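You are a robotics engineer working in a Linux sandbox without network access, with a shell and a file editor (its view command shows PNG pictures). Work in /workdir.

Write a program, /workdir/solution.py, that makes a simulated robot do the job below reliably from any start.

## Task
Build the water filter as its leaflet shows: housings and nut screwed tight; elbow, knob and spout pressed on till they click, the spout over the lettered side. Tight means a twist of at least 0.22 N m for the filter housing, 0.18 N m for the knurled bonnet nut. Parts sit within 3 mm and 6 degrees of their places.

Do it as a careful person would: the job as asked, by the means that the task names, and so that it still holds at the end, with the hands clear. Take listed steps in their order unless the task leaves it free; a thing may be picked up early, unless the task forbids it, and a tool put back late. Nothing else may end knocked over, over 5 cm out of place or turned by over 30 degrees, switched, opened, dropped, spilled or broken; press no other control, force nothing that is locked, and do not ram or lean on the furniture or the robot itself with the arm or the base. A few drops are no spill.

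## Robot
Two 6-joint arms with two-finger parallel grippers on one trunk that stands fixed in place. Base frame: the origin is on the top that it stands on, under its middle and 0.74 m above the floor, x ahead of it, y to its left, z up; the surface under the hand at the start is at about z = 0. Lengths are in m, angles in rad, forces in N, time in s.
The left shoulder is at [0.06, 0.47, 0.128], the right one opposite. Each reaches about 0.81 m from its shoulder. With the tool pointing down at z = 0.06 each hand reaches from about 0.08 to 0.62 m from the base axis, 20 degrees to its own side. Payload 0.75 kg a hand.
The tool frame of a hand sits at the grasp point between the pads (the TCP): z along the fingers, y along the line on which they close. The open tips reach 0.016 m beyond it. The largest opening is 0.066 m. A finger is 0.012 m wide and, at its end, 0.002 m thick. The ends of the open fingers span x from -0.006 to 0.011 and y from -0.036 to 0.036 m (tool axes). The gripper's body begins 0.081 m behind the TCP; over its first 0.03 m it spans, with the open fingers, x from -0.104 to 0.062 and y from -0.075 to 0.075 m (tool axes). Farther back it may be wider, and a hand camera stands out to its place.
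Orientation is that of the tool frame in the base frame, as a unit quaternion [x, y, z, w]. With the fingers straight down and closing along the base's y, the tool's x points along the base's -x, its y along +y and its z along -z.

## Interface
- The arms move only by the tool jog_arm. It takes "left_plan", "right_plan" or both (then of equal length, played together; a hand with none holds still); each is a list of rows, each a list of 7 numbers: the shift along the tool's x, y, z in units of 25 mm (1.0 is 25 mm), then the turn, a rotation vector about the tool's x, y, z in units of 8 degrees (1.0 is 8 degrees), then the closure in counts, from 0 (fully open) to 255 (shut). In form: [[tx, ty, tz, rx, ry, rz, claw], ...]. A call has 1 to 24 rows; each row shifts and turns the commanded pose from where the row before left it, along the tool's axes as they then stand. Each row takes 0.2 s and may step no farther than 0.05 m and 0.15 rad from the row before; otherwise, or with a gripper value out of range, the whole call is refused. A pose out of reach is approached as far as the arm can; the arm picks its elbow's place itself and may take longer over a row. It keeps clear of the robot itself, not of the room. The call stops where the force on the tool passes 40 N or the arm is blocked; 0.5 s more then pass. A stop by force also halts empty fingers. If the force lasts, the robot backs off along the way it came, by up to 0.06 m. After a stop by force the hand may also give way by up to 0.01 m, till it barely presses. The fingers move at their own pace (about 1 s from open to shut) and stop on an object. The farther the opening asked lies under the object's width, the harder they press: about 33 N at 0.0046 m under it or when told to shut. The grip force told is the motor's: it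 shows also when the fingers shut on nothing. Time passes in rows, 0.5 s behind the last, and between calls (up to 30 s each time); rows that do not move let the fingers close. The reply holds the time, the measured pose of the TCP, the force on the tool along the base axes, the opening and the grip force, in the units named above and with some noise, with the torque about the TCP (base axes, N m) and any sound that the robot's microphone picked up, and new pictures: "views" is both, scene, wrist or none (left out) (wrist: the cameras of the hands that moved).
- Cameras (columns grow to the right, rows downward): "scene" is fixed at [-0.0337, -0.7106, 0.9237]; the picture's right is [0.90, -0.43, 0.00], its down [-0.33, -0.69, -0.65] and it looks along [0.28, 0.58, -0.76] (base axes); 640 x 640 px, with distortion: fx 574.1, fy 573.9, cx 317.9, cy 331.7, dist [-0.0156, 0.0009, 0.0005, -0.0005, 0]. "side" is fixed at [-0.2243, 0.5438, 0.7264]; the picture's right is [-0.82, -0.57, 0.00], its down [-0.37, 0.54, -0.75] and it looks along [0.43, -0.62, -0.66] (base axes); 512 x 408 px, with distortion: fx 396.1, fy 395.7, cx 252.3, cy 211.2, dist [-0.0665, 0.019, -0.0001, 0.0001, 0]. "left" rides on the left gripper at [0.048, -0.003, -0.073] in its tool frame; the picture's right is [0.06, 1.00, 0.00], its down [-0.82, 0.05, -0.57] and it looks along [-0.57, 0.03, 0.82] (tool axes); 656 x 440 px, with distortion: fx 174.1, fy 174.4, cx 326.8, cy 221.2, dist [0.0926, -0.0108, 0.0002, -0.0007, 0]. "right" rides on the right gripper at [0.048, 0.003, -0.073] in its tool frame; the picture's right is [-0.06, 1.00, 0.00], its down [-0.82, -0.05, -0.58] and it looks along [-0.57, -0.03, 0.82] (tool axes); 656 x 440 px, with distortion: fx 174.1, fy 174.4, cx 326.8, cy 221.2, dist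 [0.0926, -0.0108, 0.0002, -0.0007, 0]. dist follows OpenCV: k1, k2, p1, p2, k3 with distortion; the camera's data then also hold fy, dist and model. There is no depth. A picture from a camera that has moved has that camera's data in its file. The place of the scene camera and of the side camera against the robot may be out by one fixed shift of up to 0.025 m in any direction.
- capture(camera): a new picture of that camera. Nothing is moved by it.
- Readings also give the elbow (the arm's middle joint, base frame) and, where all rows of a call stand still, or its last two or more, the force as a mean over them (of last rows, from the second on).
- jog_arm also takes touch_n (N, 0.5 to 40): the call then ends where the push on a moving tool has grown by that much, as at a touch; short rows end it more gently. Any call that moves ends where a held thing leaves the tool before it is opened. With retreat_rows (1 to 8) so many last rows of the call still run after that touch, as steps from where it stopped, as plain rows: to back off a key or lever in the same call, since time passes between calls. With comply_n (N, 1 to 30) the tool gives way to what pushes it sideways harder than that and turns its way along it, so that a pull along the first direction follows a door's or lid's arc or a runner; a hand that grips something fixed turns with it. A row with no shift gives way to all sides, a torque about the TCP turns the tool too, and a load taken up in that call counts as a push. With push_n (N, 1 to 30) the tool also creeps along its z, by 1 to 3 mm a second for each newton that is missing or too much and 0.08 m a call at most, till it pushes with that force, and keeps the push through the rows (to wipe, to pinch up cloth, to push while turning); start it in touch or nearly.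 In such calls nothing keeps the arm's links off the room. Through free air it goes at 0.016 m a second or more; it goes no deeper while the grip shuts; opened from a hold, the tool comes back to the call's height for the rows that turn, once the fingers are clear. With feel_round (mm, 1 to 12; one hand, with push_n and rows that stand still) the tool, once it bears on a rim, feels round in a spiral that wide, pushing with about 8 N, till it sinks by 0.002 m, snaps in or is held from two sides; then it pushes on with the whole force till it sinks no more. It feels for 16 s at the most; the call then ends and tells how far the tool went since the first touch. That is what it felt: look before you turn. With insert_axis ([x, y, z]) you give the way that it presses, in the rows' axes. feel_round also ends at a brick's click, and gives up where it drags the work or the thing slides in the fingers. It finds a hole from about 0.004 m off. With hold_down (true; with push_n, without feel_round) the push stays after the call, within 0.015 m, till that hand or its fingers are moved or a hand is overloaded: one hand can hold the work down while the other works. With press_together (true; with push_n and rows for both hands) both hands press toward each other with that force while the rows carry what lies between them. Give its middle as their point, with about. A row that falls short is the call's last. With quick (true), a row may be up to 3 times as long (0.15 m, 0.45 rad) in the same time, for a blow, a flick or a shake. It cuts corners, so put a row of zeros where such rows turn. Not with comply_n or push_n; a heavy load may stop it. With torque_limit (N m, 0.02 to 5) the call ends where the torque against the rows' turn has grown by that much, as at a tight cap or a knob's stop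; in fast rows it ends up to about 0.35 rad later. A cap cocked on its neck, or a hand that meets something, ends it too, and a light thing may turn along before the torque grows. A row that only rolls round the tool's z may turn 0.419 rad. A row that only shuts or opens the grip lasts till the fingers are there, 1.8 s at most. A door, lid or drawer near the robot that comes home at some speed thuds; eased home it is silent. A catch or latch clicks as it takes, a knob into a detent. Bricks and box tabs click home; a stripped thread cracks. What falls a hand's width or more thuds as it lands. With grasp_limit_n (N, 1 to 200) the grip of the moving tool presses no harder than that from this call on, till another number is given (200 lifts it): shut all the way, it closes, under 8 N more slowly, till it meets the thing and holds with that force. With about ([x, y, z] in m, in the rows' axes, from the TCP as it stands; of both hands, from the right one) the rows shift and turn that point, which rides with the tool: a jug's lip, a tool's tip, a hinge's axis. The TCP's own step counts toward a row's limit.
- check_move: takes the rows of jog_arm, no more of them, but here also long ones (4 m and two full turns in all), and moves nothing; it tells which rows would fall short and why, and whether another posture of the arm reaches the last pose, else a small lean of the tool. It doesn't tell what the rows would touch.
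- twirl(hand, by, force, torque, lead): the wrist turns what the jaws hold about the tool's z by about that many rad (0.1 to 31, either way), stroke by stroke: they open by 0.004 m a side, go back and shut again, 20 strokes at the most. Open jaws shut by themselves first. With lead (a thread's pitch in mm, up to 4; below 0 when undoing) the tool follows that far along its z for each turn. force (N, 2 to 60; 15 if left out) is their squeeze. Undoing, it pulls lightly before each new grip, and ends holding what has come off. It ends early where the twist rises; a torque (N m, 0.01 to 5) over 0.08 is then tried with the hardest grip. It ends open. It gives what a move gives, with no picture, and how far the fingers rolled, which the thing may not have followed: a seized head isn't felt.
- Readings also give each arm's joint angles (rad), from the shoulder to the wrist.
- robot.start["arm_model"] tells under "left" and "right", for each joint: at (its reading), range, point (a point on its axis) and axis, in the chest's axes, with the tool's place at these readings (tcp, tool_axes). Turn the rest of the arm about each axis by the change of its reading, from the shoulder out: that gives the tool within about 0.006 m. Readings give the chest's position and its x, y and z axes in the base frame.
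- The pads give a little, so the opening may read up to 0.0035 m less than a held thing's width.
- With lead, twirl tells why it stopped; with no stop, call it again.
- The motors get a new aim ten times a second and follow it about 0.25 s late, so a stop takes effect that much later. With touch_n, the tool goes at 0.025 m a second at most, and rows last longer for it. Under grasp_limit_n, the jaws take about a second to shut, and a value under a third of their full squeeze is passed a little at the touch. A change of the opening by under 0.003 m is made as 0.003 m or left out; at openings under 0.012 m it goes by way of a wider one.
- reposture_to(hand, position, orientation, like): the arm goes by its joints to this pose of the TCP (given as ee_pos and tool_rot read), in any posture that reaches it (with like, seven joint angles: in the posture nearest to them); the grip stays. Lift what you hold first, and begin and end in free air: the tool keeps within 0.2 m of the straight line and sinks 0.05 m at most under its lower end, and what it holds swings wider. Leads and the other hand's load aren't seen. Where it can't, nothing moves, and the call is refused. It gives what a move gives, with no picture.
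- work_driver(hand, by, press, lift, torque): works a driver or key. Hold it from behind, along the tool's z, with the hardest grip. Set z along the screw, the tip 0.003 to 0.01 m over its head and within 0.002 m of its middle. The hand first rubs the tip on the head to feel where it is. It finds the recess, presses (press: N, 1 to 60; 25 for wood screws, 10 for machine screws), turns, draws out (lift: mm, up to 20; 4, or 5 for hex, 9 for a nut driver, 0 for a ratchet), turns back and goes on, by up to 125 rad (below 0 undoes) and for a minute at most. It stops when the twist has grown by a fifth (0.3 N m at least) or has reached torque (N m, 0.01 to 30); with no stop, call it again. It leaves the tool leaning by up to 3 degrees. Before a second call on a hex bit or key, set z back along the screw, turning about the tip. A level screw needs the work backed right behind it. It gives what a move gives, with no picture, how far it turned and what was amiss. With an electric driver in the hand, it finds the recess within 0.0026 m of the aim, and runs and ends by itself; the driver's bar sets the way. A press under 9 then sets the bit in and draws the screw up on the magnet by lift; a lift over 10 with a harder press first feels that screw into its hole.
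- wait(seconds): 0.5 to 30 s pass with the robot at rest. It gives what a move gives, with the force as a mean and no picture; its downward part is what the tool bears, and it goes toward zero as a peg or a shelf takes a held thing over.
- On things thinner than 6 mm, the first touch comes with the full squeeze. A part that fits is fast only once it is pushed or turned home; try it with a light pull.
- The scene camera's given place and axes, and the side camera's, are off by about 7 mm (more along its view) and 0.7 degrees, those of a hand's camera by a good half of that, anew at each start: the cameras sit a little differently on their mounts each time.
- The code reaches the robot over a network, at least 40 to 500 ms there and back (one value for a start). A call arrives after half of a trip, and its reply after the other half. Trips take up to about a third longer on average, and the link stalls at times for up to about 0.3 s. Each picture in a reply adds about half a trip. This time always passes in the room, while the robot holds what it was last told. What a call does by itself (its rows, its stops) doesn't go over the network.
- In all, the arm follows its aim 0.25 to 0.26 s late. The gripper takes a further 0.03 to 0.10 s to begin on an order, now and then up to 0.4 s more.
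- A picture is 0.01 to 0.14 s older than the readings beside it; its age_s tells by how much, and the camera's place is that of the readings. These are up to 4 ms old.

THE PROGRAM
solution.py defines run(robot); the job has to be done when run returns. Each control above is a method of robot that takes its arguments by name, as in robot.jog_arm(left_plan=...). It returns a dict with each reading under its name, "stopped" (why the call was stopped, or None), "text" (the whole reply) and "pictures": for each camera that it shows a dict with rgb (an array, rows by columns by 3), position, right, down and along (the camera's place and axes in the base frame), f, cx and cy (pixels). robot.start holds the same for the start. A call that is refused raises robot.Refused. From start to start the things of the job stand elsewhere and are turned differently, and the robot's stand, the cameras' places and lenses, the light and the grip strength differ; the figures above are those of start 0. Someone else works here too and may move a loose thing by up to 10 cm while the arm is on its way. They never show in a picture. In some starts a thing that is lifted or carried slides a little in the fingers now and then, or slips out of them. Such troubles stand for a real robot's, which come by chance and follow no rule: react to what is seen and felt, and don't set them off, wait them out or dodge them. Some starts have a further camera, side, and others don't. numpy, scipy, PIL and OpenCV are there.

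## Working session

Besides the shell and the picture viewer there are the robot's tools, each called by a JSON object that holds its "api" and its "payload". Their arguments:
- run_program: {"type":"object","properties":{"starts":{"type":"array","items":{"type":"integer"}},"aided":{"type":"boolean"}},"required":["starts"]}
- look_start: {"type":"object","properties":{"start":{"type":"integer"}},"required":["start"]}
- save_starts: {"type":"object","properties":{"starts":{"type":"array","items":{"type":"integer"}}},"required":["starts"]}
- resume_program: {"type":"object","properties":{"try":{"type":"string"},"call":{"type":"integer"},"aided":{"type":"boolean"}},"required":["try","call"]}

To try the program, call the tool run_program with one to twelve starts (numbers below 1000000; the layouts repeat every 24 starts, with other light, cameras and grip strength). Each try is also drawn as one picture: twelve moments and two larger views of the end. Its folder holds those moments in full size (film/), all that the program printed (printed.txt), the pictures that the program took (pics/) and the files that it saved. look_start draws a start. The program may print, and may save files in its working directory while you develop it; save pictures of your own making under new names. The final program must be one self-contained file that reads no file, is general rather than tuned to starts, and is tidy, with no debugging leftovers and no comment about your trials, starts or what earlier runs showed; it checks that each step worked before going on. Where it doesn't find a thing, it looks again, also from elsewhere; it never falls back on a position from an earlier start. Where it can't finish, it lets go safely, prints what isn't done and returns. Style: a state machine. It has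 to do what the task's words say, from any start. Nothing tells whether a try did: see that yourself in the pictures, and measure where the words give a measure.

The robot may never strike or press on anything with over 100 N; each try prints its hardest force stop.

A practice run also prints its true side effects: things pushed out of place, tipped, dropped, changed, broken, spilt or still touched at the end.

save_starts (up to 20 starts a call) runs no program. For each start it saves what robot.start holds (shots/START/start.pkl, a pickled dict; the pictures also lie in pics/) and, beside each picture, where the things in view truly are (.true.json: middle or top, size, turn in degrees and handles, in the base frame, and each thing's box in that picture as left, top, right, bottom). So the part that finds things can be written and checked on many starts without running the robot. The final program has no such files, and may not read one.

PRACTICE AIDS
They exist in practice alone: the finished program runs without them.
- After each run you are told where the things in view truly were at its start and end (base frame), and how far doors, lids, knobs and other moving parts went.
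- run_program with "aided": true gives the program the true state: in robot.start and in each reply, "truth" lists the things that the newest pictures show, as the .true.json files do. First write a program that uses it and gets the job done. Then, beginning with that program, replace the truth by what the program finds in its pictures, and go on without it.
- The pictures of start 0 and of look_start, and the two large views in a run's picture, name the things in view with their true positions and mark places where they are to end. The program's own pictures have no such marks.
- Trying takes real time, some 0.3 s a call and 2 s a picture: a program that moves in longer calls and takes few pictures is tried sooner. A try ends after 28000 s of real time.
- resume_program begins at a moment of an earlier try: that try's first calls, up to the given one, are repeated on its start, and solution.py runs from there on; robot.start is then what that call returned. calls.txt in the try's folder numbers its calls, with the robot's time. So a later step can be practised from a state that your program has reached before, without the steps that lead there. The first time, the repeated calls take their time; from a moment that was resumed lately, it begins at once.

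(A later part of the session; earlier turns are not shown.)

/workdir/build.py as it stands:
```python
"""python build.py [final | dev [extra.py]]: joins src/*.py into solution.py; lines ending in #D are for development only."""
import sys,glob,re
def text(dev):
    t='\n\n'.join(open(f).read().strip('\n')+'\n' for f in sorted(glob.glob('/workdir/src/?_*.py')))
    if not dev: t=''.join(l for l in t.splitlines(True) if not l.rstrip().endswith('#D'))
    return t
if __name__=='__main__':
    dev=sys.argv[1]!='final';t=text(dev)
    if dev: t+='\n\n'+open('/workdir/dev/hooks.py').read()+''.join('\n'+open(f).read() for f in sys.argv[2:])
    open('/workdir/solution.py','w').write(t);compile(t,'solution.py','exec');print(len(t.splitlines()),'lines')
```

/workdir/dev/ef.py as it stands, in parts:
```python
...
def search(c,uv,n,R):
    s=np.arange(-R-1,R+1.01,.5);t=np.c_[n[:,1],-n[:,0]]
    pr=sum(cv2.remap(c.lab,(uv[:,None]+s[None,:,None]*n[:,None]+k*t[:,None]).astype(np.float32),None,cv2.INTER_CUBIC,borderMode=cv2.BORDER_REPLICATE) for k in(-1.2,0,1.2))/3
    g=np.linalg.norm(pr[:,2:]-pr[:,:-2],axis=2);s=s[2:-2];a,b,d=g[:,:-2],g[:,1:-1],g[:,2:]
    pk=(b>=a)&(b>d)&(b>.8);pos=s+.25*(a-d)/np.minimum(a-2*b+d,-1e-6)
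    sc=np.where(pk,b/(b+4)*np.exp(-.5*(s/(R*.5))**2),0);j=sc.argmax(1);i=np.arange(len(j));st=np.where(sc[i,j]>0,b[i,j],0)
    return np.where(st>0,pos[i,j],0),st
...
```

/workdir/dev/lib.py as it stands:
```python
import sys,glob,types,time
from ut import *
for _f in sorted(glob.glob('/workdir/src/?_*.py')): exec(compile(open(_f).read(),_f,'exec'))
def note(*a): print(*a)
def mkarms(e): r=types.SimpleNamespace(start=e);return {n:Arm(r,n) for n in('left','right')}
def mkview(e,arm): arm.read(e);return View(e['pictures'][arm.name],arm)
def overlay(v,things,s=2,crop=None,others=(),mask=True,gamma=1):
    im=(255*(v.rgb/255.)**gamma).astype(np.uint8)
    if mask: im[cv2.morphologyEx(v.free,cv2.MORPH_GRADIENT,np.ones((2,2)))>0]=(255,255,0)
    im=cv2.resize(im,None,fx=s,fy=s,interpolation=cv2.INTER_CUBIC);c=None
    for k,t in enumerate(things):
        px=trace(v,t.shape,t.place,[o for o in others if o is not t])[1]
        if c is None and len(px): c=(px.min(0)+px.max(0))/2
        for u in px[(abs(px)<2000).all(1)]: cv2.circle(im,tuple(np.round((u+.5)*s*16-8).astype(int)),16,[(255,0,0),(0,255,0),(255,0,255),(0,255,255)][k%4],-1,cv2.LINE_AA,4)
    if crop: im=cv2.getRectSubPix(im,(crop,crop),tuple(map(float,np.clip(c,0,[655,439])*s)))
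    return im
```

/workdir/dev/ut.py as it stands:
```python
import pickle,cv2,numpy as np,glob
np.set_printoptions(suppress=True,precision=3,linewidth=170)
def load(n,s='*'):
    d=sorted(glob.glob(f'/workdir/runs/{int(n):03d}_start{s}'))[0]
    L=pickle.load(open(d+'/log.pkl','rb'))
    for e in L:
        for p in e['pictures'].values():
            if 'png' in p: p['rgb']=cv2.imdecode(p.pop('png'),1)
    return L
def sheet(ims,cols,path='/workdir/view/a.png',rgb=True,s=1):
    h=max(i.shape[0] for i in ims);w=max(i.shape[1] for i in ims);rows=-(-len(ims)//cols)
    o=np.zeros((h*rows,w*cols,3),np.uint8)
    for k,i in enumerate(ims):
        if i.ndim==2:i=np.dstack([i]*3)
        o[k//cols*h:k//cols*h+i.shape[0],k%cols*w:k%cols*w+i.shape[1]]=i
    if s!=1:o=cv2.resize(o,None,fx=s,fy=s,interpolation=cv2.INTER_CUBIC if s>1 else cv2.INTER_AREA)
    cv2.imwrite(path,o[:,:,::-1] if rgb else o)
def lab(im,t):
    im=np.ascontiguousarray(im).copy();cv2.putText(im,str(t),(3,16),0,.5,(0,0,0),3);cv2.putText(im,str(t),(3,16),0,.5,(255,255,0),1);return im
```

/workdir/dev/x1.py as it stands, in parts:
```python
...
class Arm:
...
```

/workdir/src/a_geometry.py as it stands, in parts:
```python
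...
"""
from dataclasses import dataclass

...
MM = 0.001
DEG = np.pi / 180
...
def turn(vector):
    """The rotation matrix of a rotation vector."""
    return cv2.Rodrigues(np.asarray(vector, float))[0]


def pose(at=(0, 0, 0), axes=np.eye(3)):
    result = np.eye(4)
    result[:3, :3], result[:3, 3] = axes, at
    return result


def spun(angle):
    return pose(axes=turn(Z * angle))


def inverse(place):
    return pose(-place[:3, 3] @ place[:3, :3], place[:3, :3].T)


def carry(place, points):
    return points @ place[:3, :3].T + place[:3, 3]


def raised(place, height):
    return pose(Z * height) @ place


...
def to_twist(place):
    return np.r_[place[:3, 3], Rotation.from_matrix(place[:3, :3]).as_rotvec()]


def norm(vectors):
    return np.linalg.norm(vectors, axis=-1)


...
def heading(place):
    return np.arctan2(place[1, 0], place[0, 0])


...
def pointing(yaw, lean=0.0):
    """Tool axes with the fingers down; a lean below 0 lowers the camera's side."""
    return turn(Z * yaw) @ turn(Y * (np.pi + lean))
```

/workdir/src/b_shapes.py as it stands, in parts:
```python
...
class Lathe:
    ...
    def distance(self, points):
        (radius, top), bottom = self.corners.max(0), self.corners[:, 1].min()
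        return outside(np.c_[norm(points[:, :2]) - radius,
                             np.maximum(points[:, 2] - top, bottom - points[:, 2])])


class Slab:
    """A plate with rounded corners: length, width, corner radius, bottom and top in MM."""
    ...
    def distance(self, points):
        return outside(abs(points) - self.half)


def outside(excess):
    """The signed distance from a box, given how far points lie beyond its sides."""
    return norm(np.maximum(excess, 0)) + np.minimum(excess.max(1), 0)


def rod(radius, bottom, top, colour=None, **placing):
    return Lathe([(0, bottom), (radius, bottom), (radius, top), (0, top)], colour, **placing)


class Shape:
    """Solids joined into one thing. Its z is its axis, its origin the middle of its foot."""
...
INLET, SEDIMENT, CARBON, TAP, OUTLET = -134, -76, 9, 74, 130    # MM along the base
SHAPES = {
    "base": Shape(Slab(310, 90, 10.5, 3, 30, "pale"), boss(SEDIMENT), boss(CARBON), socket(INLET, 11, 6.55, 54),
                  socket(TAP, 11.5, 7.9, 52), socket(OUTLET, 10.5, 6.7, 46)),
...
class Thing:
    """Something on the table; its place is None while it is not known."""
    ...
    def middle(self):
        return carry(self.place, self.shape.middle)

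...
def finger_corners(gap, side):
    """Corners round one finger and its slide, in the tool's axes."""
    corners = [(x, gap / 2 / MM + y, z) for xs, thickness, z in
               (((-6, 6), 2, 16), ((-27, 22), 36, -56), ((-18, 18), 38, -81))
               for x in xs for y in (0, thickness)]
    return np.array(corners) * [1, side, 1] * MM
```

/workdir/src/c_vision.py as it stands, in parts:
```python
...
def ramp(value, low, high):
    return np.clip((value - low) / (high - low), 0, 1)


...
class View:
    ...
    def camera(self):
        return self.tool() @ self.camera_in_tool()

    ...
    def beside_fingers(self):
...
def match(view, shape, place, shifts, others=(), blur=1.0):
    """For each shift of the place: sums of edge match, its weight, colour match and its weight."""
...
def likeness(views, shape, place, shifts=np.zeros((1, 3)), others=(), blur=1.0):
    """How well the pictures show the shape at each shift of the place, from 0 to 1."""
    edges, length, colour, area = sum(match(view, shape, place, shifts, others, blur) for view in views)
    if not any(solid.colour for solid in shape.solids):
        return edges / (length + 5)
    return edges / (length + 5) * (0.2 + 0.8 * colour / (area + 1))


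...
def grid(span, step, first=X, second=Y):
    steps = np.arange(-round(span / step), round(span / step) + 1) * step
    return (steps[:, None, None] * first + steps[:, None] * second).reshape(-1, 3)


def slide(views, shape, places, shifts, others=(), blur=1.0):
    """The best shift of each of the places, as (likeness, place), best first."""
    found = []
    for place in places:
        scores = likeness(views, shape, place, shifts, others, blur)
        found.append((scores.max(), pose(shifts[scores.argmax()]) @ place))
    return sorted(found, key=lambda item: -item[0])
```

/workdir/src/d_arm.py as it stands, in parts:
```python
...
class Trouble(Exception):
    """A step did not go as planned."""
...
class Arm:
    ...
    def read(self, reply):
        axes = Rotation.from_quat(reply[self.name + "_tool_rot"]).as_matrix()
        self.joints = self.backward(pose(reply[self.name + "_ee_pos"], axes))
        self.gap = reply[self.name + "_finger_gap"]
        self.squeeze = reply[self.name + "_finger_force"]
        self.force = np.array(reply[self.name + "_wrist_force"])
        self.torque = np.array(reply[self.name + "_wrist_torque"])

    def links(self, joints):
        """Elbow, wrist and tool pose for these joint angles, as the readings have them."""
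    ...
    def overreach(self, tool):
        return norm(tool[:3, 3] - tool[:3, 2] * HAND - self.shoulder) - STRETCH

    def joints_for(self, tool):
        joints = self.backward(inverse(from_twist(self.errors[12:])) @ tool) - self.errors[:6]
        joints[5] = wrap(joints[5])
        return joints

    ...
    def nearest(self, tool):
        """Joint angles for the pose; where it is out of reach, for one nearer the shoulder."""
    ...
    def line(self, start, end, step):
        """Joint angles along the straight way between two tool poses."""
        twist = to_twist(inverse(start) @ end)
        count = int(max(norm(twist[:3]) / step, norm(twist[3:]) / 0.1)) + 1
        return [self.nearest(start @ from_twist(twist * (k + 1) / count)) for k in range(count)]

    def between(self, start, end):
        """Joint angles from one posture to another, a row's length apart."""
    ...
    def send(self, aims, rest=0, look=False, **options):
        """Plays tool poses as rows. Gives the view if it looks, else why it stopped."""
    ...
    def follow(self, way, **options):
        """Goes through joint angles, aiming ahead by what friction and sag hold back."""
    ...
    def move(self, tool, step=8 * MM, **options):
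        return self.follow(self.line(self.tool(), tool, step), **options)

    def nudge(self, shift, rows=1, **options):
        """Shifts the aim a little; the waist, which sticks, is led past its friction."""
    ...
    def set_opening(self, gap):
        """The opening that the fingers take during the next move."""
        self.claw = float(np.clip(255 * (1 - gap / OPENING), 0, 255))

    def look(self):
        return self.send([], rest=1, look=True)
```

View /workdir/view/a.png

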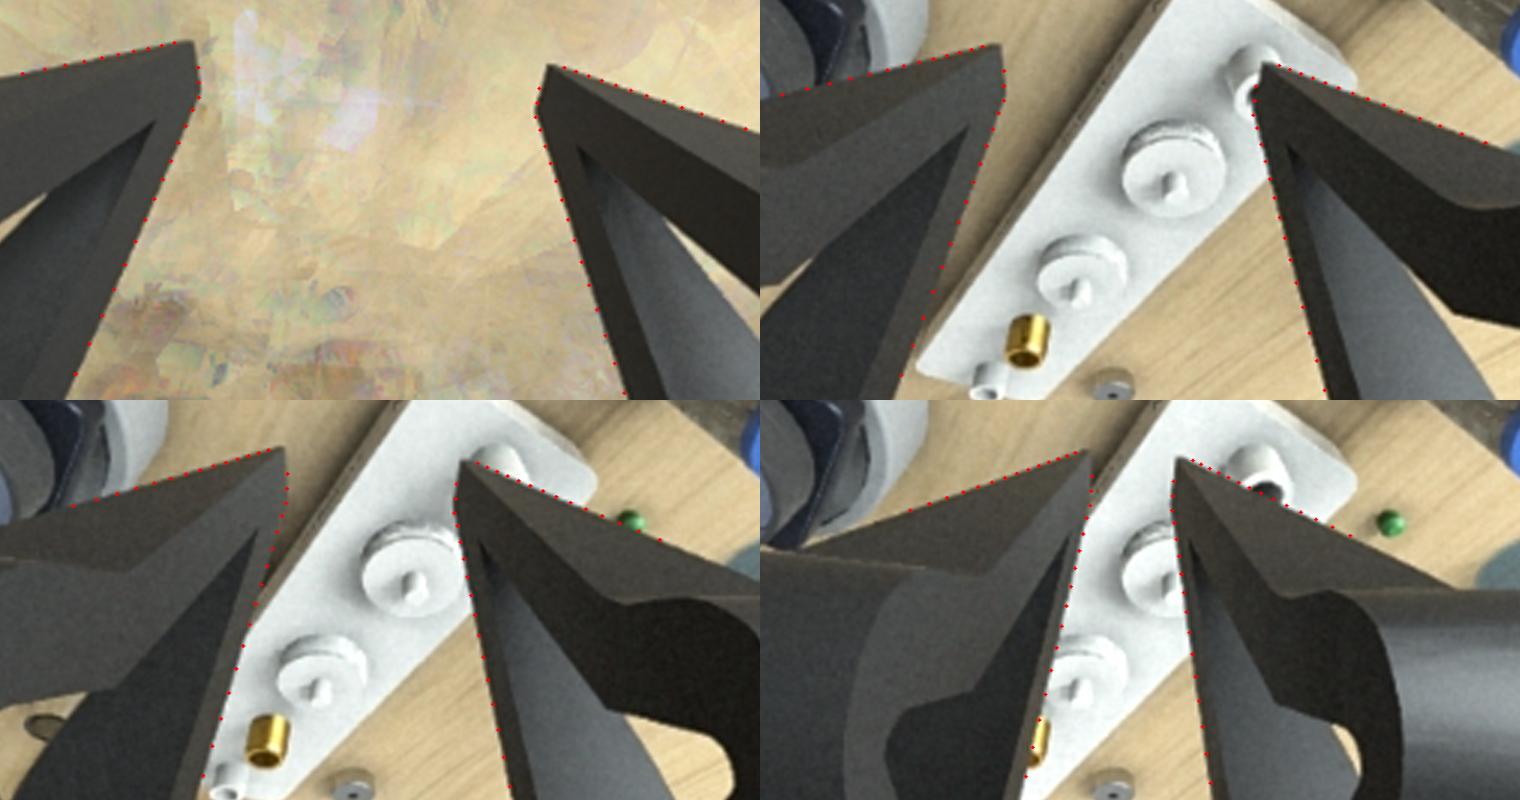

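```bash
cd /workdir/src; python - <<'E'
import re
t=open('b_shapes.py').read()
t=t.replace('''def outside(excess):''','''class Wires:
    """Straight edges, by their two ends in MM, that hide nothing."""

    def __init__(self, ends):
        self.colour, self.place, lines = None, pose(), []
        for start, end in np.array(ends) * MM:
            count = int(norm(end - start) / (3.5 * MM))
            lines += [(point, (end - start) / count, Z) for point in np.linspace(start, end, count + 2)[1:-1]]
        self.skin = np.array(lines).transpose(1, 0, 2)

    def outline(self, eye):
        return self.skin

    def hides(self, points, eye):
        return np.zeros(len(points), bool)


def outside(excess):''')
t=t.replace('''SHAPES = {
''','''FINGER_EDGES = np.array([[(7.6, 34.66, 17.0), (15.9, 52.78, -24.3)], [(5.6, 32.82, 16.8), (-5.2, 33.13, 13.0)],
                         [(-2.15, 33.08, 14.5), (-22.4, 38.75, -40.65)]])
OPEN_FINGERS = Shape(Wires(FINGER_EDGES), Wires(FINGER_EDGES * [1, -1, 1]))
SHAPES = {
    "robot": Shape(rod(55, 0, 120), rod(45, 120, 800, at=(-10, 0, 0)),
                   *[rod(radius, 0, top, at=(60, y, 0)) for y in (-470, 470) for radius, top in ((105, 15), (70, 160))]),
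    "leaflet": Shape(Slab(300, 450, 2, -20, 0, at=(456, -410, 141), axes=turn(Y * -70 * DEG))),
''')
t=t.replace('''    corners = [(x, gap / 2 / MM + y, z) for xs, thickness, z in
               (((-6, 6), 2, 16), ((-27, 22), 36, -56), ((-18, 18), 38, -81))
               for x in xs for y in (0, thickness)]''','''    corners = [(x, gap / 2 / MM + y, z) for xs, ys, z in
               (((-5, 7), (0, 2), 16), ((-27, 23), (6, 35), -56), ((-18, 21), (8, 38), -81))
               for x in xs for y in ys]''')
open('b_shapes.py','w').write(t)
t=open('a_geometry.py').read().replace('from dataclasses','import copy\nfrom dataclasses');open('a_geometry.py','w').write(t)
E
cat > e_calibration.py <<'E'
# ------------------------------------------------------------- calibration


class Sighting:
    """Where one view has the base or its own fingers, in the camera's axes, and how surely."""

    def __init__(self, view, shape, place, slack):
        place, information = fit([view], shape, place, slack, frame=place, reaches=(8, 6, 4, 3, 2, 2))
        values, vectors = np.linalg.eigh((information + information.T) / 2)
        self.view, self.shape, self.sureness = view, shape, (vectors * np.sqrt(abs(values))).T
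        self.seen = inverse(view.camera()) @ place
        in_sight = match(view, shape, place, np.zeros((1, 3)))[1, 0]
        self.score = likeness([view], shape, place)[0] * min(in_sight / (100 if shape is SHAPES["base"] else 1), 1)

    def misfit(self, base):
        place = self.view.tool() if self.shape is OPEN_FINGERS else base
        return self.sureness @ to_twist(inverse(self.view.camera() @ self.seen) @ place)


def best_sighting(view, shape, guesses, shifts, slack):
    """The likeliest sighting near the guessed places, as a list that is empty if none convinces."""
    tries = [Sighting(view, shape, place, slack) for _, place in slide([view], shape, guesses, shifts, blur=2.0)[:3]]
    best = max(tries, key=lambda sighting: sighting.score)
    note("sighting", round(best.score, 2))  #D
    return [best] if best.score > 0.33 else []


def sight_base(view, guesses, span):
    return best_sighting(view, SHAPES["base"], guesses, grid(span, 5 * MM), (30, 30, 20, 4, 4, 8))


def sight_fingers(views):
    """The open fingers stand out in the median of a camera's pictures."""
    view = copy.copy(views[0])
    view.lab, view.free, view.maps = np.median([v.lab for v in views], axis=0), np.ones_like(view.free), {}
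    tool = view.tool()
    return best_sighting(view, OPEN_FINGERS, [tool @ pose(Z * z * MM) for z in range(-15, 16, 5)],
                         grid(10 * MM, MM, tool[:3, 0], tool[:3, 1]), (5, 5, 8, 1, 1, 1))


def calibrate(arms, sightings, base):
    """Sets the arms' errors so that all sightings agree; gives the place of the base."""

    def placed(values):
        for arm, errors in zip(arms, values[3:].reshape(len(arms), -1)):
            arm.errors = errors * ERROR_SPREAD
        return pose([values[0], values[1], 0]) @ spun(values[2])

    def misfits(values):
        place = placed(values)
        each = [sighting.misfit(place) for sighting in sightings]
        return np.concatenate([values[3:]] + [e / (1 + e @ e / 16) ** 0.35 for e in each])

    start = np.concatenate([base[:2, 3], [heading(base)]] + [arm.errors / ERROR_SPREAD for arm in arms])
    return placed(least_squares(misfits, start, x_scale="jac", max_nfev=20, ftol=1e-4).x)
E
cat > f_room.py <<'E'
# ------------------------------------------------------------------- room

HAND_BOXES = ((-25, 25, 75, -105, -81), (-104, -50, 22, -140, -92), (-50, 30, 28, -190, -105),
              (25, 62, 17, -110, -66))    # rail, far camera, motor, near camera: x, half y and z in MM
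ROOMY = 0.025


def hand_points(gap):
    """Points all over the hand, in the tool's axes."""
    points = []
    for side in (-1, 1):
        corners = finger_corners(gap, side)
        for level in np.vstack([np.linspace(corners[:4], corners[4:8], 8), corners[None, 8:]]):
            points += [level, (level + level[[1, 3, 0, 2]]) / 2]
    for x0, x1, y, z0, z1 in HAND_BOXES:
        lines = [np.linspace(a, b, int((b - a) / 18) + 2) for a, b in ((x0, x1), (-y, y), (z0, z1))]
        points.append(np.stack(np.meshgrid(*lines), -1).reshape(-1, 3) * MM)
    return np.vstack(points)


def arm_points(arm, joints, on_tool):
    """The points that ride on the tool, then eight along the middle of the forearm."""
    elbow, wrist, _ = arm.links(joints)
    return np.vstack([carry(arm.tool(joints), on_tool), np.linspace(elbow, wrist, 8)])


class Room:
    """What is known to stand on the table, and ways for the arms that keep clear of it."""

    def __init__(self, arms, things):
        self.arms, self.things = arms, things
        self.floor = 0.14    # till the table is surveyed, things this tall may stand anywhere

    def around(self, *left_out):
        return [thing for thing in self.things if thing.place is not None and thing not in left_out]

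    def clearance(self, arm, way, gap, left_out=(), load=None):
        """For each posture of the way, how far hand, load and forearm stay from everything."""
        on_tool = hand_points(gap)
        spare = 8 * MM * ramp(on_tool[:, 2], -0.03, FINGERTIP)    # fingertips are meant to come close
        if load is not None:
            on_tool, spare = np.vstack([on_tool, load]), np.r_[spare, np.zeros(len(load))]
        points = np.vstack([arm_points(arm, joints, on_tool) for joints in way])
        free = np.minimum(points[:, 2] - self.floor, 0.1)
        for thing in self.around(*left_out):
            near = norm(points - thing.middle()) < thing.shape.radius + 0.07
            if near.any():
                free[near] = np.minimum(free[near], thing.shape.distance(carry(inverse(thing.place), points[near])))
        for other in self.arms:
            if other is not arm:
                free = np.minimum(free, norm(points - carry(other.tool(), Z * -0.1)) - 0.14)
        return (free.reshape(len(way), -1) + np.r_[spare, [-0.04] * 8]).min(1)

    def routes(self, arm, goal):
        """Ways to a posture by their corners: the straight one, higher ones, then roundabout ones."""
        start, end = arm.tool(), arm.tool(goal)
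        yield [goal]
        for aside in (0, 0.25, -0.25):
            for extra in (0, 0.03, 0.06, 0.1, 0.15):
                level = max(start[2, 3], end[2, 3]) + extra
                up = arm.line(start, raised(start, level - start[2, 3]), 0.03)
                down = arm.line(end, raised(end, level - end[2, 3]), 0.03)[::-1]
                over = [up[-1] * (1 - u) + down[0] * u + [aside, 0, 0, 0, 0, 0] for u in (0.25, 0.75)]
                yield up + over + down + [goal]

    def travel(self, arm, goal, left_out=(), load=None, **options):
        """Takes the arm to a posture by the first way that is clear."""
        gap = arm.gap if load is not None else max(arm.gap, OPENING * (1 - arm.claw / 255))
        ends = self.clearance(arm, [arm.joints, goal], gap, left_out, load) - 2 * MM
        best_margin, best = -np.inf, None
        for corners in self.routes(arm, goal):
            way = [q for a, b in zip([arm.joints] + corners, corners) if norm(b - a) > 1e-3 for q in arm.between(a, b)]
            way = way or [goal]
            gone = np.cumsum(norm(np.diff([arm.joints] + way, axis=0))) * 0.04
            wanted = np.minimum(ROOMY, np.minimum(ends[0] + gone, ends[1] + gone[-1] - gone))
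            free = self.clearance(arm, way, gap, left_out, load)
            margin = (free - wanted).min() + min(free.min() - min(ends.min(), 8 * MM), 0) * 10
            if margin > best_margin + MM:
                best_margin, best = margin, way
            if margin >= -3 * MM:
                break
        note("travel", len(best), "margin", round(best_margin / MM), "ends", np.round(ends / MM))  #D
        if best_margin < -0.09:
            raise Trouble("there is no clear way")
        return arm.follow(best, **options)
E
cat > h_job.py <<'E'
# --------------------------------------------------------------- the leaflet


@dataclass
class Step:
    """How one part goes in. Heights are those of its foot over the table, in MM."""

    kind: str
    station: float     # its place along the base
    clear: float       # from here down it has to go straight
    entry: float       # here it meets its seat's mouth
    seat: float
    tips: float        # the fingertips' height over its foot
    width: float       # between the fingers
    squeeze: float     # N
    way: str           # drop, set, click or screw
    leans: tuple = (0, -10, 10, -20, 20, -30)
    keyed: tuple = ()  # the hand's turns on a part that has to point one way
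    wall: float = 0    # a ring is taken by its wall, this far from its middle
    torque: float = 0

    def grip(self, spin, lean):
        """The tool's pose in the part's axes."""
        axes = pointing(0, lean)
        pads = [0, self.wall * MM, (self.tips + 3 * np.cos(lean) + 6 * abs(np.sin(lean))) * MM]
        return spun(spin) @ pose(pads - axes @ [MM, 0, FINGERTIP - 3 * MM], axes)


STEPS = [
    Step("check valve", INLET, 54, 54, 30, 5.5, 11, 12, "drop"),
    Step("elbow", INLET, 54, 54, 43, 17, 17, 30, "click", keyed=(0, 180)),
    *[Step("gasket", x, 56, 44, 30, 1, 4, 10, "drop", wall=26.7) for x in (SEDIMENT, CARBON)],
    Step("sediment cartridge", SEDIMENT, 56, 56, 44, 72, 33, 20, "set"),
    Step("carbon cartridge", CARBON, 56, 56, 44, 72, 33, 20, "set"),
    *[Step("stopper", x, 129, 129, 120, 13.5, 13, 20, "set") for x in (SEDIMENT, CARBON)],
    *[Step("housing", x, 142, 44, 35, 118, 36.5, 30, "screw", torque=0.22) for x in (CARBON, SEDIMENT)],
    Step("valve core", TAP, 52, 52, 30, 29, 6, 25, "set"),
    Step("bonnet nut", TAP, 76, 52, 42, 2.5, 32.5, 25, "screw", torque=0.18),
    Step("knob", TAP, 76, 76, 64, 12, 30, 30, "click"),
    Step("collar", OUTLET, 46, 46, 30, 4, 34, 15, "set"),
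    Step("spout", OUTLET, 46, 46, 32, 40, 8, 33, "click", keyed=(-90,)),
]
LOOKOUTS = (    # x, y toward the arm's own side, the hand's turn and its lean
    (0.19, 0.06, 0, 0), (0.30, 0.17, 0, -18), (0.27, 0.22, 0, 12), (0.14, 0.25, 0, 10), (0.24, 0.34, 90, 10),
    (0.18, 0.15, 90, -25), (0.20, 0.22, 170, 0), (0.28, 0.04, 180, -25), (0.19, 0.05, 135, 15))

# ----------------------------------------------------------------- the job


class Job:
    """The state machine: each state is a method that gives the next one."""

    def __init__(self, robot):
        self.arms = [Arm(robot, "left"), Arm(robot, "right")]
        self.base, self.rack = Thing("base"), Thing("rack")
        self.loose = [Thing(step.kind) for step in STEPS]
        self.room = Room(self.arms, [Thing("robot", pose()), Thing("leaflet", pose()), self.base, self.rack] + self.loose)
        self.todo = list(STEPS)
        self.fitted = {}    # the parts that are in, with their places in the base's axes
        self.views = []
        self.step = self.part = self.arm = None
        self.grip = None    # the tool's pose in the part's axes, as planned
        self.held = None    # the part's pose in the tool's axes, as measured
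        self.spin = 0.0     # how the part is turned in its place

    def run(self, state=None):
        state = state or self.calibrate
        while state:
            checkpoint(self, state)  #D
            state = state()

    # ---- helpers

    def travel(self, arm, tool, **options):
        if self.held is None or arm is not self.arm:
            return self.room.travel(arm, arm.nearest(tool), **options)
        return self.room.travel(arm, arm.nearest(tool), [self.part], carry(self.held, self.part.shape.hull[::2]), **options)

    def park(self, arm):
        spot = pose([0.27, 0.42 * arm.side, 0.22], pointing(-90 * DEG * arm.side))
        if norm((arm.tool() - spot)[:3, 3]) > 0.04:
            self.travel(arm, spot)

    def use(self, arm):
        self.arm = arm
        self.park(self.arms[arm is self.arms[0]])

    def target(self, height, spin=None):
        """The place of the part over its station."""
        return self.base.place @ pose([self.step.station * MM, 0, height * MM]) @ spun(self.spin if spin is None else spin)

    def effort(self, arm, tool, rise, gap):
        """How awkward it is for the arm to come straight down to the tool pose."""
        way = [raised(tool, height) for height in (0, rise / 2, rise)]
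        if not all(arm.reaches(each) for each in way):
            return np.inf
        joints = [arm.joints_for(each) for each in way]
        free = self.room.clearance(arm, joints, gap, [self.part]) / MM
        return (np.mean(np.maximum(20 - free, 0)) / 4 + max(7 - free.min(), 0) * 3
                + 3 * ramp(arm.overreach(way[0]), -0.04, 0) + 0.1 * abs(joints[0][5]) + 0.5 * abs(joints[0][3]))

    def creep(self, point, goal, tolerance):
        """Lowers a point of the tool onto the goal by small steps, each of which mends the aim."""
        for _ in range(12):
            error = goal - carry(self.arm.tool(), point)
            note("  creep", np.round(error / MM, 1))  #D
            if error[2] > -MM and norm(error[:2]) < tolerance or error[2] > 1.2 * MM:
                break
            self.arm.nudge([0.8 * error[0], 0.8 * error[1], np.clip(error[2], -4 * MM, -0.4 * MM)])

    def place_base(self, place):
        self.base.place = place
        for part, seat in self.fitted.items():
            part.place = place @ seat

    def track_base(self, view):
        others = self.room.around(self.base)
        _, start = slide([view], self.base.shape, [self.base.place @ spun(a * DEG) for a in (-2, 0, 2)],
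                         grid(8 * MM, 2 * MM), others, 2.0)[0]
        place, _ = fit([view], self.base.shape, self.base.place, (4, 4, 1, 0.15, 0.15, 2), others, start=start,
                       reaches=(6, 4, 3, 2, 2))
        note("base moved", np.round(to_twist(inverse(self.base.place) @ place) / MM, 1), likeness([view], self.base.shape, place, others=others))  #D
        self.place_base(place)

    def foot(self):
        """Where the held part's foot is, in MM from the table under its station."""
        self.part.place = self.arm.tool() @ self.held
        return carry(inverse(self.target(0, 0)), self.part.place[:3, 3]) / MM

    # ---- states

    def calibrate(self):
        sightings = []
        for arm in self.arms:
            self.use(arm)
            views = []
            for x, y, yaw, lean in LOOKOUTS:
                self.travel(arm, pose([x, y * arm.side - 0.02, 0.2], pointing(-yaw * DEG * arm.side, lean * DEG)))
                views.append(arm.look())
            sightings += sight_fingers(views)
            self.views += views
        base = truth_place(self, "base")  #D
        for index, view in enumerate(self.views):
            sightings += sight_base(view, [base @ spun(a * DEG) for a in range(-8, 9, 4)], 0.05)
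            if index % 3 == 0:
                base = calibrate(self.arms, sightings, base)
        base = calibrate(self.arms, sightings, base)
        note("chi", np.round([norm(s.misfit(base)) for s in sightings], 1))  #D
        self.place_base(calibrate(self.arms, [s for s in sightings if norm(s.misfit(base)) < 8], base))
        for view in self.views:
            view.free, view.maps = view.beside_fingers(), {}
        note("errors", *[np.round(arm.errors / MM, 1) for arm in self.arms], to_twist(self.base.place))  #D
        return self.survey

    def survey(self):
        truth_survey(self)  #D
        self.room.floor = 0.0
        return self.choose

    def choose(self):
        if not self.todo:
            return self.finish
        self.step = self.todo[0]
        self.part = next(part for part in self.loose if part.kind == self.step.kind)
        return self.plan

    def plan(self):
        """Picks the arm and the grip that suit both the part's place and its seat."""
        step, plans = self.step, []
        spins = np.array(step.keyed or range(0, 360, 15)) * DEG
        for arm in self.arms:
            for lean in np.array(step.leans) * DEG:
                grips = [step.grip(spin, lean) for spin in spins]
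                take = np.array([self.effort(arm, self.part.place @ grip, 0.035, (step.width + 18) * MM) for grip in grips])
                if not np.isfinite(take).any():
                    continue
                bottom = max(step.seat, step.entry - step.tips + 1) if step.way == "drop" else step.seat
                ends = [self.target(bottom, 0) @ grip for grip in grips]
                give = np.array([self.effort(arm, end, (step.clear + 14 - bottom) * MM, (step.width + 6) * MM)
                                 - abs(end[:3, 1] @ self.base.place[:3, 0]) for end in ends])
                first, last = ((take + give).argmin(),) * 2 if step.keyed else (take.argmin(), give.argmin())
                plans.append((take[first] + give[last] + abs(lean) / (12 * DEG), arm, grips[first], spins[last] - spins[first]))
        cost, arm, self.grip, self.spin = min(plans, key=lambda plan: plan[0], default=[np.inf] * 4)
        if cost > 40:
            raise Trouble("no grip suits both its place and its seat")
        note("PLAN", step.kind, arm.name, round(cost, 1), "lean", round(np.arcsin(self.grip[2, 0]) / DEG), "yaws", round(heading(-self.part.place @ self.grip) / DEG), round(heading(-self.target(0) @ self.grip) / DEG))  #D
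        self.use(arm)
        return self.approach

    def approach(self):
        arm, part, step = self.arm, self.part, self.step
        arm.set_opening((step.width + 26) * MM)
        rise = max(part.shape.hull[:, 2].max() - step.tips * MM + 0.02, 0.035)
        views = [self.travel(arm, raised(part.place @ self.grip, rise), rest=1, look=True)]
        others = self.room.around(part)
        _, start = slide(views, part.shape, [part.place], grid(10 * MM, MM), others)[0]
        slack = (5, 5, 0.7, 0.1, 0.1, 0.1) if not step.keyed else (5, 5, 0.7, 2, 2, 5)
        old = part.place  #D
        part.place, _ = fit(views, part.shape, part.place, slack, others, start=start)
        note("part moved", np.round(to_twist(inverse(old) @ part.place) / MM, 1), likeness(views, part.shape, part.place, others=others)); snap(self, views[-1], "hover")  #D
        arm.set_opening((step.width + 16) * MM)
        arm.move(raised(part.place @ self.grip, rise - 0.01))
        arm.move(raised(part.place @ self.grip, 8 * MM))
        self.creep(Z * FINGERTIP, carry(part.place @ self.grip, Z * FINGERTIP), MM)
        views.append(arm.look())
        old = part.place  #D
        part.place, _ = fit(views[-1:], part.shape, part.place, slack, others)
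        note("part moved", np.round(to_twist(inverse(old) @ part.place) / MM, 1), likeness(views[-1:], part.shape, part.place, others=others)); snap(self, views[-1], "at")  #D
        return self.grasp

    def grasp(self):
        arm, part, step = self.arm, self.part, self.step
        arm.set_opening(0)
        view = arm.send([], rest=2, look=True, grasp_limit_n=step.squeeze)
        if abs(arm.gap / MM - step.width) > 3:
            raise Trouble("the fingers did not close on it")
        held = inverse(arm.tool()) @ part.place
        pinch = carry(held @ self.grip, Z * FINGERTIP)
        self.held = pose(-Y * pinch[1]) @ held
        note("pinch", np.round(pinch / MM, 1), "gap", arm.gap)  #D
        self.measure_hold(view, (1, 0.3, 0.3, 0.5, 0.5, 3)); snap(self, view, "shut")  #D
        arm.move(raised(arm.tool(), 0.03))
        return self.bring

    def measure_hold(self, view, slack):
        tool = view.tool()
        place, _ = fit([view], self.part.shape, tool @ self.held, slack, frame=tool @ pose(Z * 0.012), reaches=(3, 2, 2))
        note("hold moved", np.round(to_twist(inverse(tool) @ place @ inverse(self.held)) / MM, 1), likeness([view], self.part.shape, tool @ self.held), likeness([view], self.part.shape, place))  #D
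        self.held, self.part.place = inverse(tool) @ place, place

    def bring(self):
        arm, step = self.arm, self.step
        view = self.travel(arm, self.target(step.clear + 22) @ inverse(self.held), rest=1, look=True)
        self.measure_hold(view, (0.3, 0.3, 0.3, 0.3, 0.5, 0.5))
        self.track_base(view); snap(self, view, "over")  #D
        arm.move(self.target(step.clear + 11) @ inverse(self.held), 4 * MM)
        if step.clear > step.entry:
            arm.move(self.target(step.entry + 11) @ inverse(self.held))
        view = arm.look()
        self.measure_hold(view, (0.3, 0.3, 0.3, 0.3, 0.5, 0.5))
        self.track_base(view); snap(self, view, "near")  #D
        return self.insert

    def insert(self):
        arm, step = self.arm, self.step
        self.creep(self.held[:3, 3], self.target(step.entry + 2)[:3, 3], 0.5 * MM)
        bottom = step.entry - step.tips + 0.5 if step.way == "drop" else step.seat
        for _ in range(8):
            before = self.foot()
            note("  foot", np.round(before, 1), arm.force, arm.torque)  #D
            if before[2] < bottom + (0.5 if step.way == "drop" else -3):
                break
            arm.nudge(-Z * min(4, before[2] - bottom + (0.3 if step.way == "drop" else 4)) * MM, rows=2)
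            if self.foot()[2] > before[2] - 0.5 and arm.force[2] > (30 if step.way == "click" else 10):
                break
        note("  end", np.round(self.foot(), 1), arm.force, arm.torque); snap(self, arm.look(), "in")  #D
        return self.release

    def release(self):
        arm, step = self.arm, self.step
        arm.set_opening(arm.gap + 8 * MM)
        arm.send([], rest=2)
        self.held = None
        arm.move(raised(arm.tool(), max(self.part.shape.hull[:, 2].max() - step.tips * MM + 0.02, 0.035)))
        arm.set_opening(OPENING)
        self.fitted[self.part] = inverse(self.base.place) @ self.target(step.seat)
        view = arm.look()
        self.track_base(view); snap(self, view, "after")  #D
        self.loose.remove(self.part)
        self.todo.pop(0)
        return self.choose

    def finish(self):
        for arm in self.arms:
            self.park(arm)


def run(robot):
    Job(robot).run()
E
cat > ../dev/hooks.py <<'E'
# ======== development hooks
import pickle,time,traceback,base64,zlib
np.set_printoptions(suppress=True,linewidth=200,precision=3)
LOG=[];SNAPS=[];CHECK={};NF=None;T0=time.time();N0=0
NAMES={'base':'filter base','rack':'fittings rack','check valve':'green check valve','elbow':'inlet elbow','gasket':'red gasket','sediment cartridge':'pleated sediment cartridge','carbon cartridge':'carbon cartridge','stopper':'cartridge stopper','housing':'filter housing','valve core':'brass valve core','bonnet nut':'knurled bonnet nut','knob':'blue tap knob','collar':'spout collar','spout':'gooseneck spout'}
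def note(*a): print('[%d]'%(len(LOG)-1+N0),*a,file=NF,flush=True)
def log(tag,r):
    d={k:v for k,v in r.items() if k!='pictures'};d['pictures']={c:dict(p) for c,p in r.get('pictures',{}).items()}
    for p in d['pictures'].values(): p['png']=cv2.imencode('.png',p.pop('rgb'))[1]
    d['tag']=tag;LOG.append(d)
    extra=[l for l in r['text'].splitlines() if not l.startswith(('t:','left_','right_','chest','left joints','right joints'))] if tag!='start' else []
    if extra: note('SAID',' | '.join(extra)[:300])
class Proxy:
    def __init__(s,robot): s.robot=robot;s.start=robot.start;s.Refused=robot.Refused;log('start',s.start)
    def __getattr__(s,n):
        def f(**k):
            r=getattr(s.robot,n)(**k);log(n,r);LOG[-1]['args']=k;return r
        return f
def truths(kind,last=False):
    out=[]
    for e in LOG[::-1]:
        for t in e.get('truth') or []:
            if t['name']==NAMES[kind] and all(norm(np.subtract(t['centre'],o['centre']))>.02 for o in out): out.append(t)
        if last and e['pictures']: break
    return out
def tplace(kind,t):
    off={'elbow':[7.5,0,0],'spout':[0,20.5,0]}.get(kind,[0,0,0])
    return pose([*t['centre'][:2],t['foot_top_z'][0]])@spun(t['yaw']*DEG)@pose(np.array(off)*MM)
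def truth_place(job,kind): return tplace(kind,truths(kind)[0])
def truth_survey(job):
    used={};d=job.base.place@inverse(truth_place(job,'base'));d=pose((job.base.place-truth_place(job,'base'))[:3,3])
    for p in [job.rack]+job.loose:
        k=used[p.kind]=used.get(p.kind,-1)+1;p.place=d@tplace(p.kind,truths(p.kind)[k])
def snap(job,view,tag):
    SNAPS.append(dict(i=len(LOG)-1,arm=view.arm.name,errors=view.arm.errors.copy(),tag=tag,part=job.room.things.index(job.part),things=[(t.kind,t.place) for t in job.room.things]))
    b=truths('base');p=truths(job.part.kind,True)
    if b and p and job.part.place is not None:
        t=min(p,key=lambda t:norm(t['centre']-job.part.middle()));B=tplace('base',b[0])
        note('  TRUE',tag,np.round(carry(inverse(B),np.array(t['centre']))/MM,1),t['foot_top_z'],'yaw',t['yaw']-b[0]['yaw'],'tilt',t['tilt'],'| mine',np.round(carry(inverse(job.base.place),job.part.middle())/MM,1),'| base',b[0]['centre'][:2],b[0]['yaw'])
def freeze(job):
    T=job.room.things
    def enc(v):
        if isinstance(v,Thing): return ('T',T.index(v))
        if isinstance(v,Arm): return ('A',job.arms.index(v))
        if isinstance(v,Step): return ('S',STEPS.index(v))
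        if isinstance(v,View): return ('V',None)
        if isinstance(v,list): return ('L',[enc(x) for x in v if not isinstance(x,View)])
        if isinstance(v,dict): return ('D',[(enc(a),enc(b)) for a,b in v.items()])
        return ('V',copy.deepcopy(v))
    return dict(job={k:enc(v) for k,v in vars(job).items() if k not in('room','robot')},floor=job.room.floor,places=[t.place for t in T],arms=[{k:enc(v) for k,v in vars(a).items() if k not in('robot','heard')} for a in job.arms])
def thaw(job,c):
    T=job.room.things
    def dec(e):
        k,v=e
        return T[v] if k=='T' else job.arms[v] if k=='A' else STEPS[v] if k=='S' else [dec(x) for x in v] if k=='L' else {dec(a):dec(b) for a,b in v} if k=='D' else v
    for k,v in c['job'].items(): setattr(job,k,dec(v))
    for t,p in zip(T,c['places']): t.place=p
    for a,d in zip(job.arms,c['arms']): vars(a).update({k:dec(v) for k,v in d.items()})
    job.room.floor=c['floor'];return getattr(job,c['state'])
class Halt(BaseException): pass
def halt(job,name): return False
def checkpoint(job,state):
    CHECK[len(LOG)-1+N0]=dict(freeze(job),state=state.__name__);note('==',state.__name__,job.step.kind if job.step else '','t',LOG[-1].get('t'),'real',round(time.time()-T0))
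    if halt(job,state.__name__): raise Halt
RESUME=None
def main(job,state): job.run(state)
def run(robot):
    global NF,N0
    NF=open('notes.txt','w');job=Job(Proxy(robot));state=None
    try:
        if RESUME: N0,c=pickle.loads(zlib.decompress(base64.b64decode(RESUME)));state=thaw(job,c)
        main(job,state)
    except Halt: pass
    except Exception: note(traceback.format_exc());print(traceback.format_exc()[-400:])
    finally: pickle.dump(LOG,open('log.pkl','wb'));pickle.dump(dict(snaps=SNAPS,check=CHECK),open('snaps.pkl','wb'))
E
cat > ../dev/res.py <<'E'
"""python dev/res.py RUN START CALL [state] -> dev/_resume.py"""
import sys,glob,pickle,zlib,base64
d=glob.glob(f'/workdir/runs/{int(sys.argv[1]):03d}_start{sys.argv[2]}')[0];n=int(sys.argv[3]);c=pickle.load(open(d+'/snaps.pkl','rb'))['check'][n]
if len(sys.argv)>4:c['state']=sys.argv[4]
open('/workdir/dev/_resume.py','w').write('RESUME=%r\n'%base64.b64encode(zlib.compress(pickle.dumps((n,c)))));print(d,c['state'])
E
cat > ../dev/sn.py <<'E'
"""python sn.py RUN START 'regex of kind+tag' [scale crop cols]"""
from lib import *
import re
d=glob.glob(f'/workdir/runs/{int(sys.argv[1]):03d}_start{sys.argv[2]}')[0];L=load(sys.argv[1],sys.argv[2]);A=mkarms(L[0]);ims=[]
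s,crop,cols=(list(map(int,sys.argv[4:]))+[2,256,6][len(sys.argv)-4:])
for n in pickle.load(open(d+'/snaps.pkl','rb'))['snaps']:
    T=[Thing(*t) for t in n['things']];p=T[n['part']];name=p.kind+' '+n['tag']
    if not re.search(sys.argv[3],name+' #%d'%n['i']):continue
    a=A[n['arm']];a.errors=n['errors'];v=mkview(L[n['i']],a)
    ims.append(lab(overlay(v,[t for t in(p,T[2]) if t.place is not None],s,crop,[t for t in T if t.place is not None],mask=False,gamma=.8),name[-18:]+' %d'%n['i']))
sheet(ims,min(cols,len(ims)))
E
cd ..
python build.py dev
```

```text
1215 lines
```

{"api": "run_program", "payload": {"starts": [2,3], "aided": true}}

```text
start 2: the program ran to its end; ended at 83 s after 38 calls; force stops 0; side effects: none; picture: runs/009_start2/film.png
truly, at the start (base frame, m): filter base middle [0.151, -0.059, 0.028], turned -89.0 degrees; green check valve middle [0.256, 0.154, 0.006], turned -74.0 degrees; red gasket middle [0.053, 0.255, 0.014], turned -75.0 degrees; pleated sediment cartridge middle [0.161, 0.22, 0.043], turned -129.0 degrees; cartridge stopper middle [0.251, -0.382, 0.024], turned -100.0 degrees; red gasket middle [0.077, 0.166, 0.014], turned -75.0 degrees; carbon cartridge middle [0.327, 0.209, 0.043], turned -120.0 degrees; cartridge stopper middle [0.242, -0.432, 0.024], turned -100.0 degrees; brass valve core middle [0.061, -0.29, 0.023], turned -115.0 degrees; spout collar middle [0.024, -0.171, 0.008], turned -125.0 degrees; inlet elbow middle [0.263, -0.316, 0.029], turned -100.0 degrees; filter housing middle [0.368, 0.132, 0.065], turned -65.0 degrees; filter housing middle [0.419, 0.231, 0.065], turned -118.0 degrees; knurled bonnet nut middle [0.308, -0.176, 0.007], turned -77.0 degrees; blue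 tap knob middle [0.355, -0.369, 0.012], turned -112.0 degrees; gooseneck spout middle [0.211, -0.482, 0.072], turned -100.0 degrees
truly, at the end (base frame, m): filter base middle [0.151, -0.059, 0.028], turned -89.0 degrees; green check valve middle [0.256, 0.154, 0.006], turned -74.0 degrees; red gasket middle [0.053, 0.255, 0.014], turned -75.0 degrees; pleated sediment cartridge middle [0.161, 0.22, 0.043], turned -129.0 degrees; cartridge stopper middle [0.251, -0.382, 0.024], turned -100.0 degrees; red gasket middle [0.077, 0.166, 0.014], turned -75.0 degrees; carbon cartridge middle [0.327, 0.209, 0.043], turned -120.0 degrees; cartridge stopper middle [0.242, -0.432, 0.024], turned -100.0 degrees; brass valve core middle [0.061, -0.29, 0.023], turned -115.0 degrees; spout collar middle [0.024, -0.171, 0.008], turned -125.0 degrees; inlet elbow middle [0.263, -0.316, 0.029], turned -100.0 degrees; filter housing middle [0.368, 0.132, 0.065], turned -65.0 degrees; filter housing middle [0.419, 0.231, 0.065], turned -118.0 degrees; knurled bonnet nut middle [0.308, -0.176, 0.007], turned -77.0 degrees; blue tap knob middle [0.355, -0.369, 0.012], turned -112.0 degrees; gooseneck spout middle [0.211, -0.482, 0.072], turned -100.0 degrees
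le "solution.py", line 929, in run
    state = state()
  File "solution.py", line 1015, in survey
    truth_survey(self)  #D
    ~~~~~~~~~~~~^^^^^^
  File "solution.py", line 1173, in truth_survey
    k=used[p.kind]=used.get(p.kind,-1)+1;p.place=d@tplace(p.kind,truths(p.kind)[k])
                                                                 ~~~~~~~~~~~~~~^^^
IndexError: list index out of range

start 3: the program ran to its end; ended at 73 s after 38 calls; force stops 0; side effects: none; picture: runs/009_start3/film.png
truly, at the start (base frame, m): filter base middle [0.147, -0.069, 0.028], turned -91.0 degrees; green check valve middle [0.039, 0.13, 0.006], turned -90.0 degrees; red gasket middle [0.07, 0.296, 0.014], turned -115.0 degrees; pleated sediment cartridge middle [0.218, 0.215, 0.043], turned -79.0 degrees; cartridge stopper middle [0.245, -0.352, 0.024], turned -85.0 degrees; red gasket middle [0.032, 0.212, 0.014], turned -115.0 degrees; carbon cartridge middle [0.33, 0.207, 0.043], turned -88.0 degrees; cartridge stopper middle [0.25, -0.402, 0.024], turned -85.0 degrees; brass valve core middle [0.08, -0.333, 0.023], turned -107.0 degrees; spout collar middle [0.098, -0.266, 0.008], turned -94.0 degrees; inlet elbow middle [0.239, -0.285, 0.029], turned -85.0 degrees; filter housing middle [0.279, 0.06, 0.065], turned -104.0 degrees; filter housing middle [0.327, 0.28, 0.065], turned -57.0 degrees; knurled bonnet nut middle [0.271, -0.161, 0.007], turned -90.0 degrees; blue tap knob middle [0.339, -0.319, 0.012], turned -64.0 degrees; gooseneck spout middle [0.234, -0.458, 0.072], turned -85.0 degrees
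truly, at the end (base frame, m): filter base middle [0.147, -0.069, 0.028], turned -91.0 degrees; green check valve middle [0.039, 0.13, 0.006], turned -90.0 degrees; red gasket middle [0.07, 0.296, 0.014], turned -115.0 degrees; pleated sediment cartridge middle [0.218, 0.215, 0.043], turned -79.0 degrees; cartridge stopper middle [0.245, -0.352, 0.024], turned -85.0 degrees; red gasket middle [0.032, 0.212, 0.014], turned -115.0 degrees; carbon cartridge middle [0.33, 0.207, 0.043], turned -88.0 degrees; cartridge stopper middle [0.25, -0.402, 0.024], turned -85.0 degrees; brass valve core middle [0.08, -0.333, 0.023], turned -107.0 degrees; spout collar middle [0.098, -0.266, 0.008], turned -94.0 degrees; inlet elbow middle [0.239, -0.285, 0.029], turned -85.0 degrees; filter housing middle [0.279, 0.06, 0.065], turned -104.0 degrees; filter housing middle [0.327, 0.28, 0.065], turned -57.0 degrees; knurled bonnet nut middle [0.271, -0.161, 0.007], turned -90.0 degrees; blue tap knob middle [0.339, -0.319, 0.012], turned -64.0 degrees; gooseneck spout middle [0.234, -0.458, 0.072], turned -85.0 degrees
le "solution.py", line 929, in run
    state = state()
  File "solution.py", line 1015, in survey
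    truth_survey(self)  #D
    ~~~~~~~~~~~~^^^^^^
  File "solution.py", line 1173, in truth_survey
    k=used[p.kind]=used.get(p.kind,-1)+1;p.place=d@tplace(p.kind,truths(p.kind)[k])
                                                                 ~~~~~~~~~~~~~~^^^
IndexError: list index out of range
```

```bash
cd /workdir; for s in 2 3; do grep sighting runs/009_start$s/notes.txt | awk '{printf $3" "}'; grep -E "chi|errors|SAID|==" runs/009_start$s/notes.txt| cut -c1-330; done; grep travel runs/009_start2/notes.txt | cut -d' ' -f3- | tr '\n' ';'; cd dev; python - <<'E'
from ut import *
L=load(9,2)
sheet([lab(p['rgb'][:300],i) for i,e in enumerate(L[1:]) for p in e['pictures'].values()],3,s=.75)
E
```

```text
0.83 0.83 0.57 0.0 0.42 0.5 0.41 0.45 0.45 0.46 0.55 0.65 0.01 0.6 0.62 0.5 0.57 0.6 0.53 0.64 [0] == calibrate  t 0.0 real 0
[38] chi [ 1.   1.6  1.1 11.7  1.1  4.1  1.7  2.1  2.8  0.6  0.6  1.3  4.3  2.2  1.6  0.5  1.6  1.9]
[38] errors [  1.4   5.2  -2.2 -15.5 -20.5 -15.8   0.8   0.1  -5.   -2.8  -1.2  -1.6  -0.1   0.9  -1.5  -1.1  -4.6   0.2] [-12.3  -0.3   1.2  31.6 -11.4  29.3   4.2   4.7  -0.2  -2.6  -3.6  -1.5   0.1  -0.9   0.4   1.5  -1.1  -0.2] [ 0.154 -0.059  0.     0.     0.    -1.557]
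[38] == survey  t 82.3 real 74
0.83 0.84 0.39 0.01 0.36 0.44 0.36 0.49 0.43 0.32 0.59 0.65 0.01 0.56 0.59 0.52 0.56 0.55 0.49 0.62 [0] == calibrate  t 0.0 real 0
[38] chi [ 2.6  1.9  4.2 41.2 12.7 22.4  8.1 14.3 17.3  0.8  1.8  2.   1.8  3.8  1.8  0.9  0.7]
[38] errors [  6.1   9.8   6.1 -20.8 -30.    9.4   2.6  -2.4  -5.9  -1.2   3.7  -5.9  -0.    0.6  -0.5  -1.1   0.6   0.2] [ -7.   -0.4  -6.1   2.7 -25.9 -28.5  -2.7   3.6   5.2  -3.2   8.9   8.4   0.   -0.6   0.1   1.5   1.3  -0.2] [ 0.157 -0.071  0.    -0.    -0.    -1.592]
[38] == survey  t 73.1 real 71
14 margin 35 ends [58. 58.];6 margin 27 ends [58. 50.];6 margin 25 ends [47. 49.];5 margin 20 ends [50. 49.];5 margin 26 ends [48. 49.];14 margin 25 ends [50. 49.];7 margin 16 ends [49. 49.];14 margin 15 ends [45. 50.];10 margin 26 ends [48. 49.];11 margin 13 ends [46. 49.];19 margin 32 ends [48. 58.];16 margin 27 ends [58. 50.];6 margin 23 ends [46. 49.];5 margin 19 ends [50. 49.];5 margin 26 ends [49. 49.];14 margin 25 ends [51. 49.];7 margin 15 ends [48. 49.];14 margin 16 ends [47. 50.];9 margin 26 ends [49. 49.];10 margin 12 ends [45. 41.];
```

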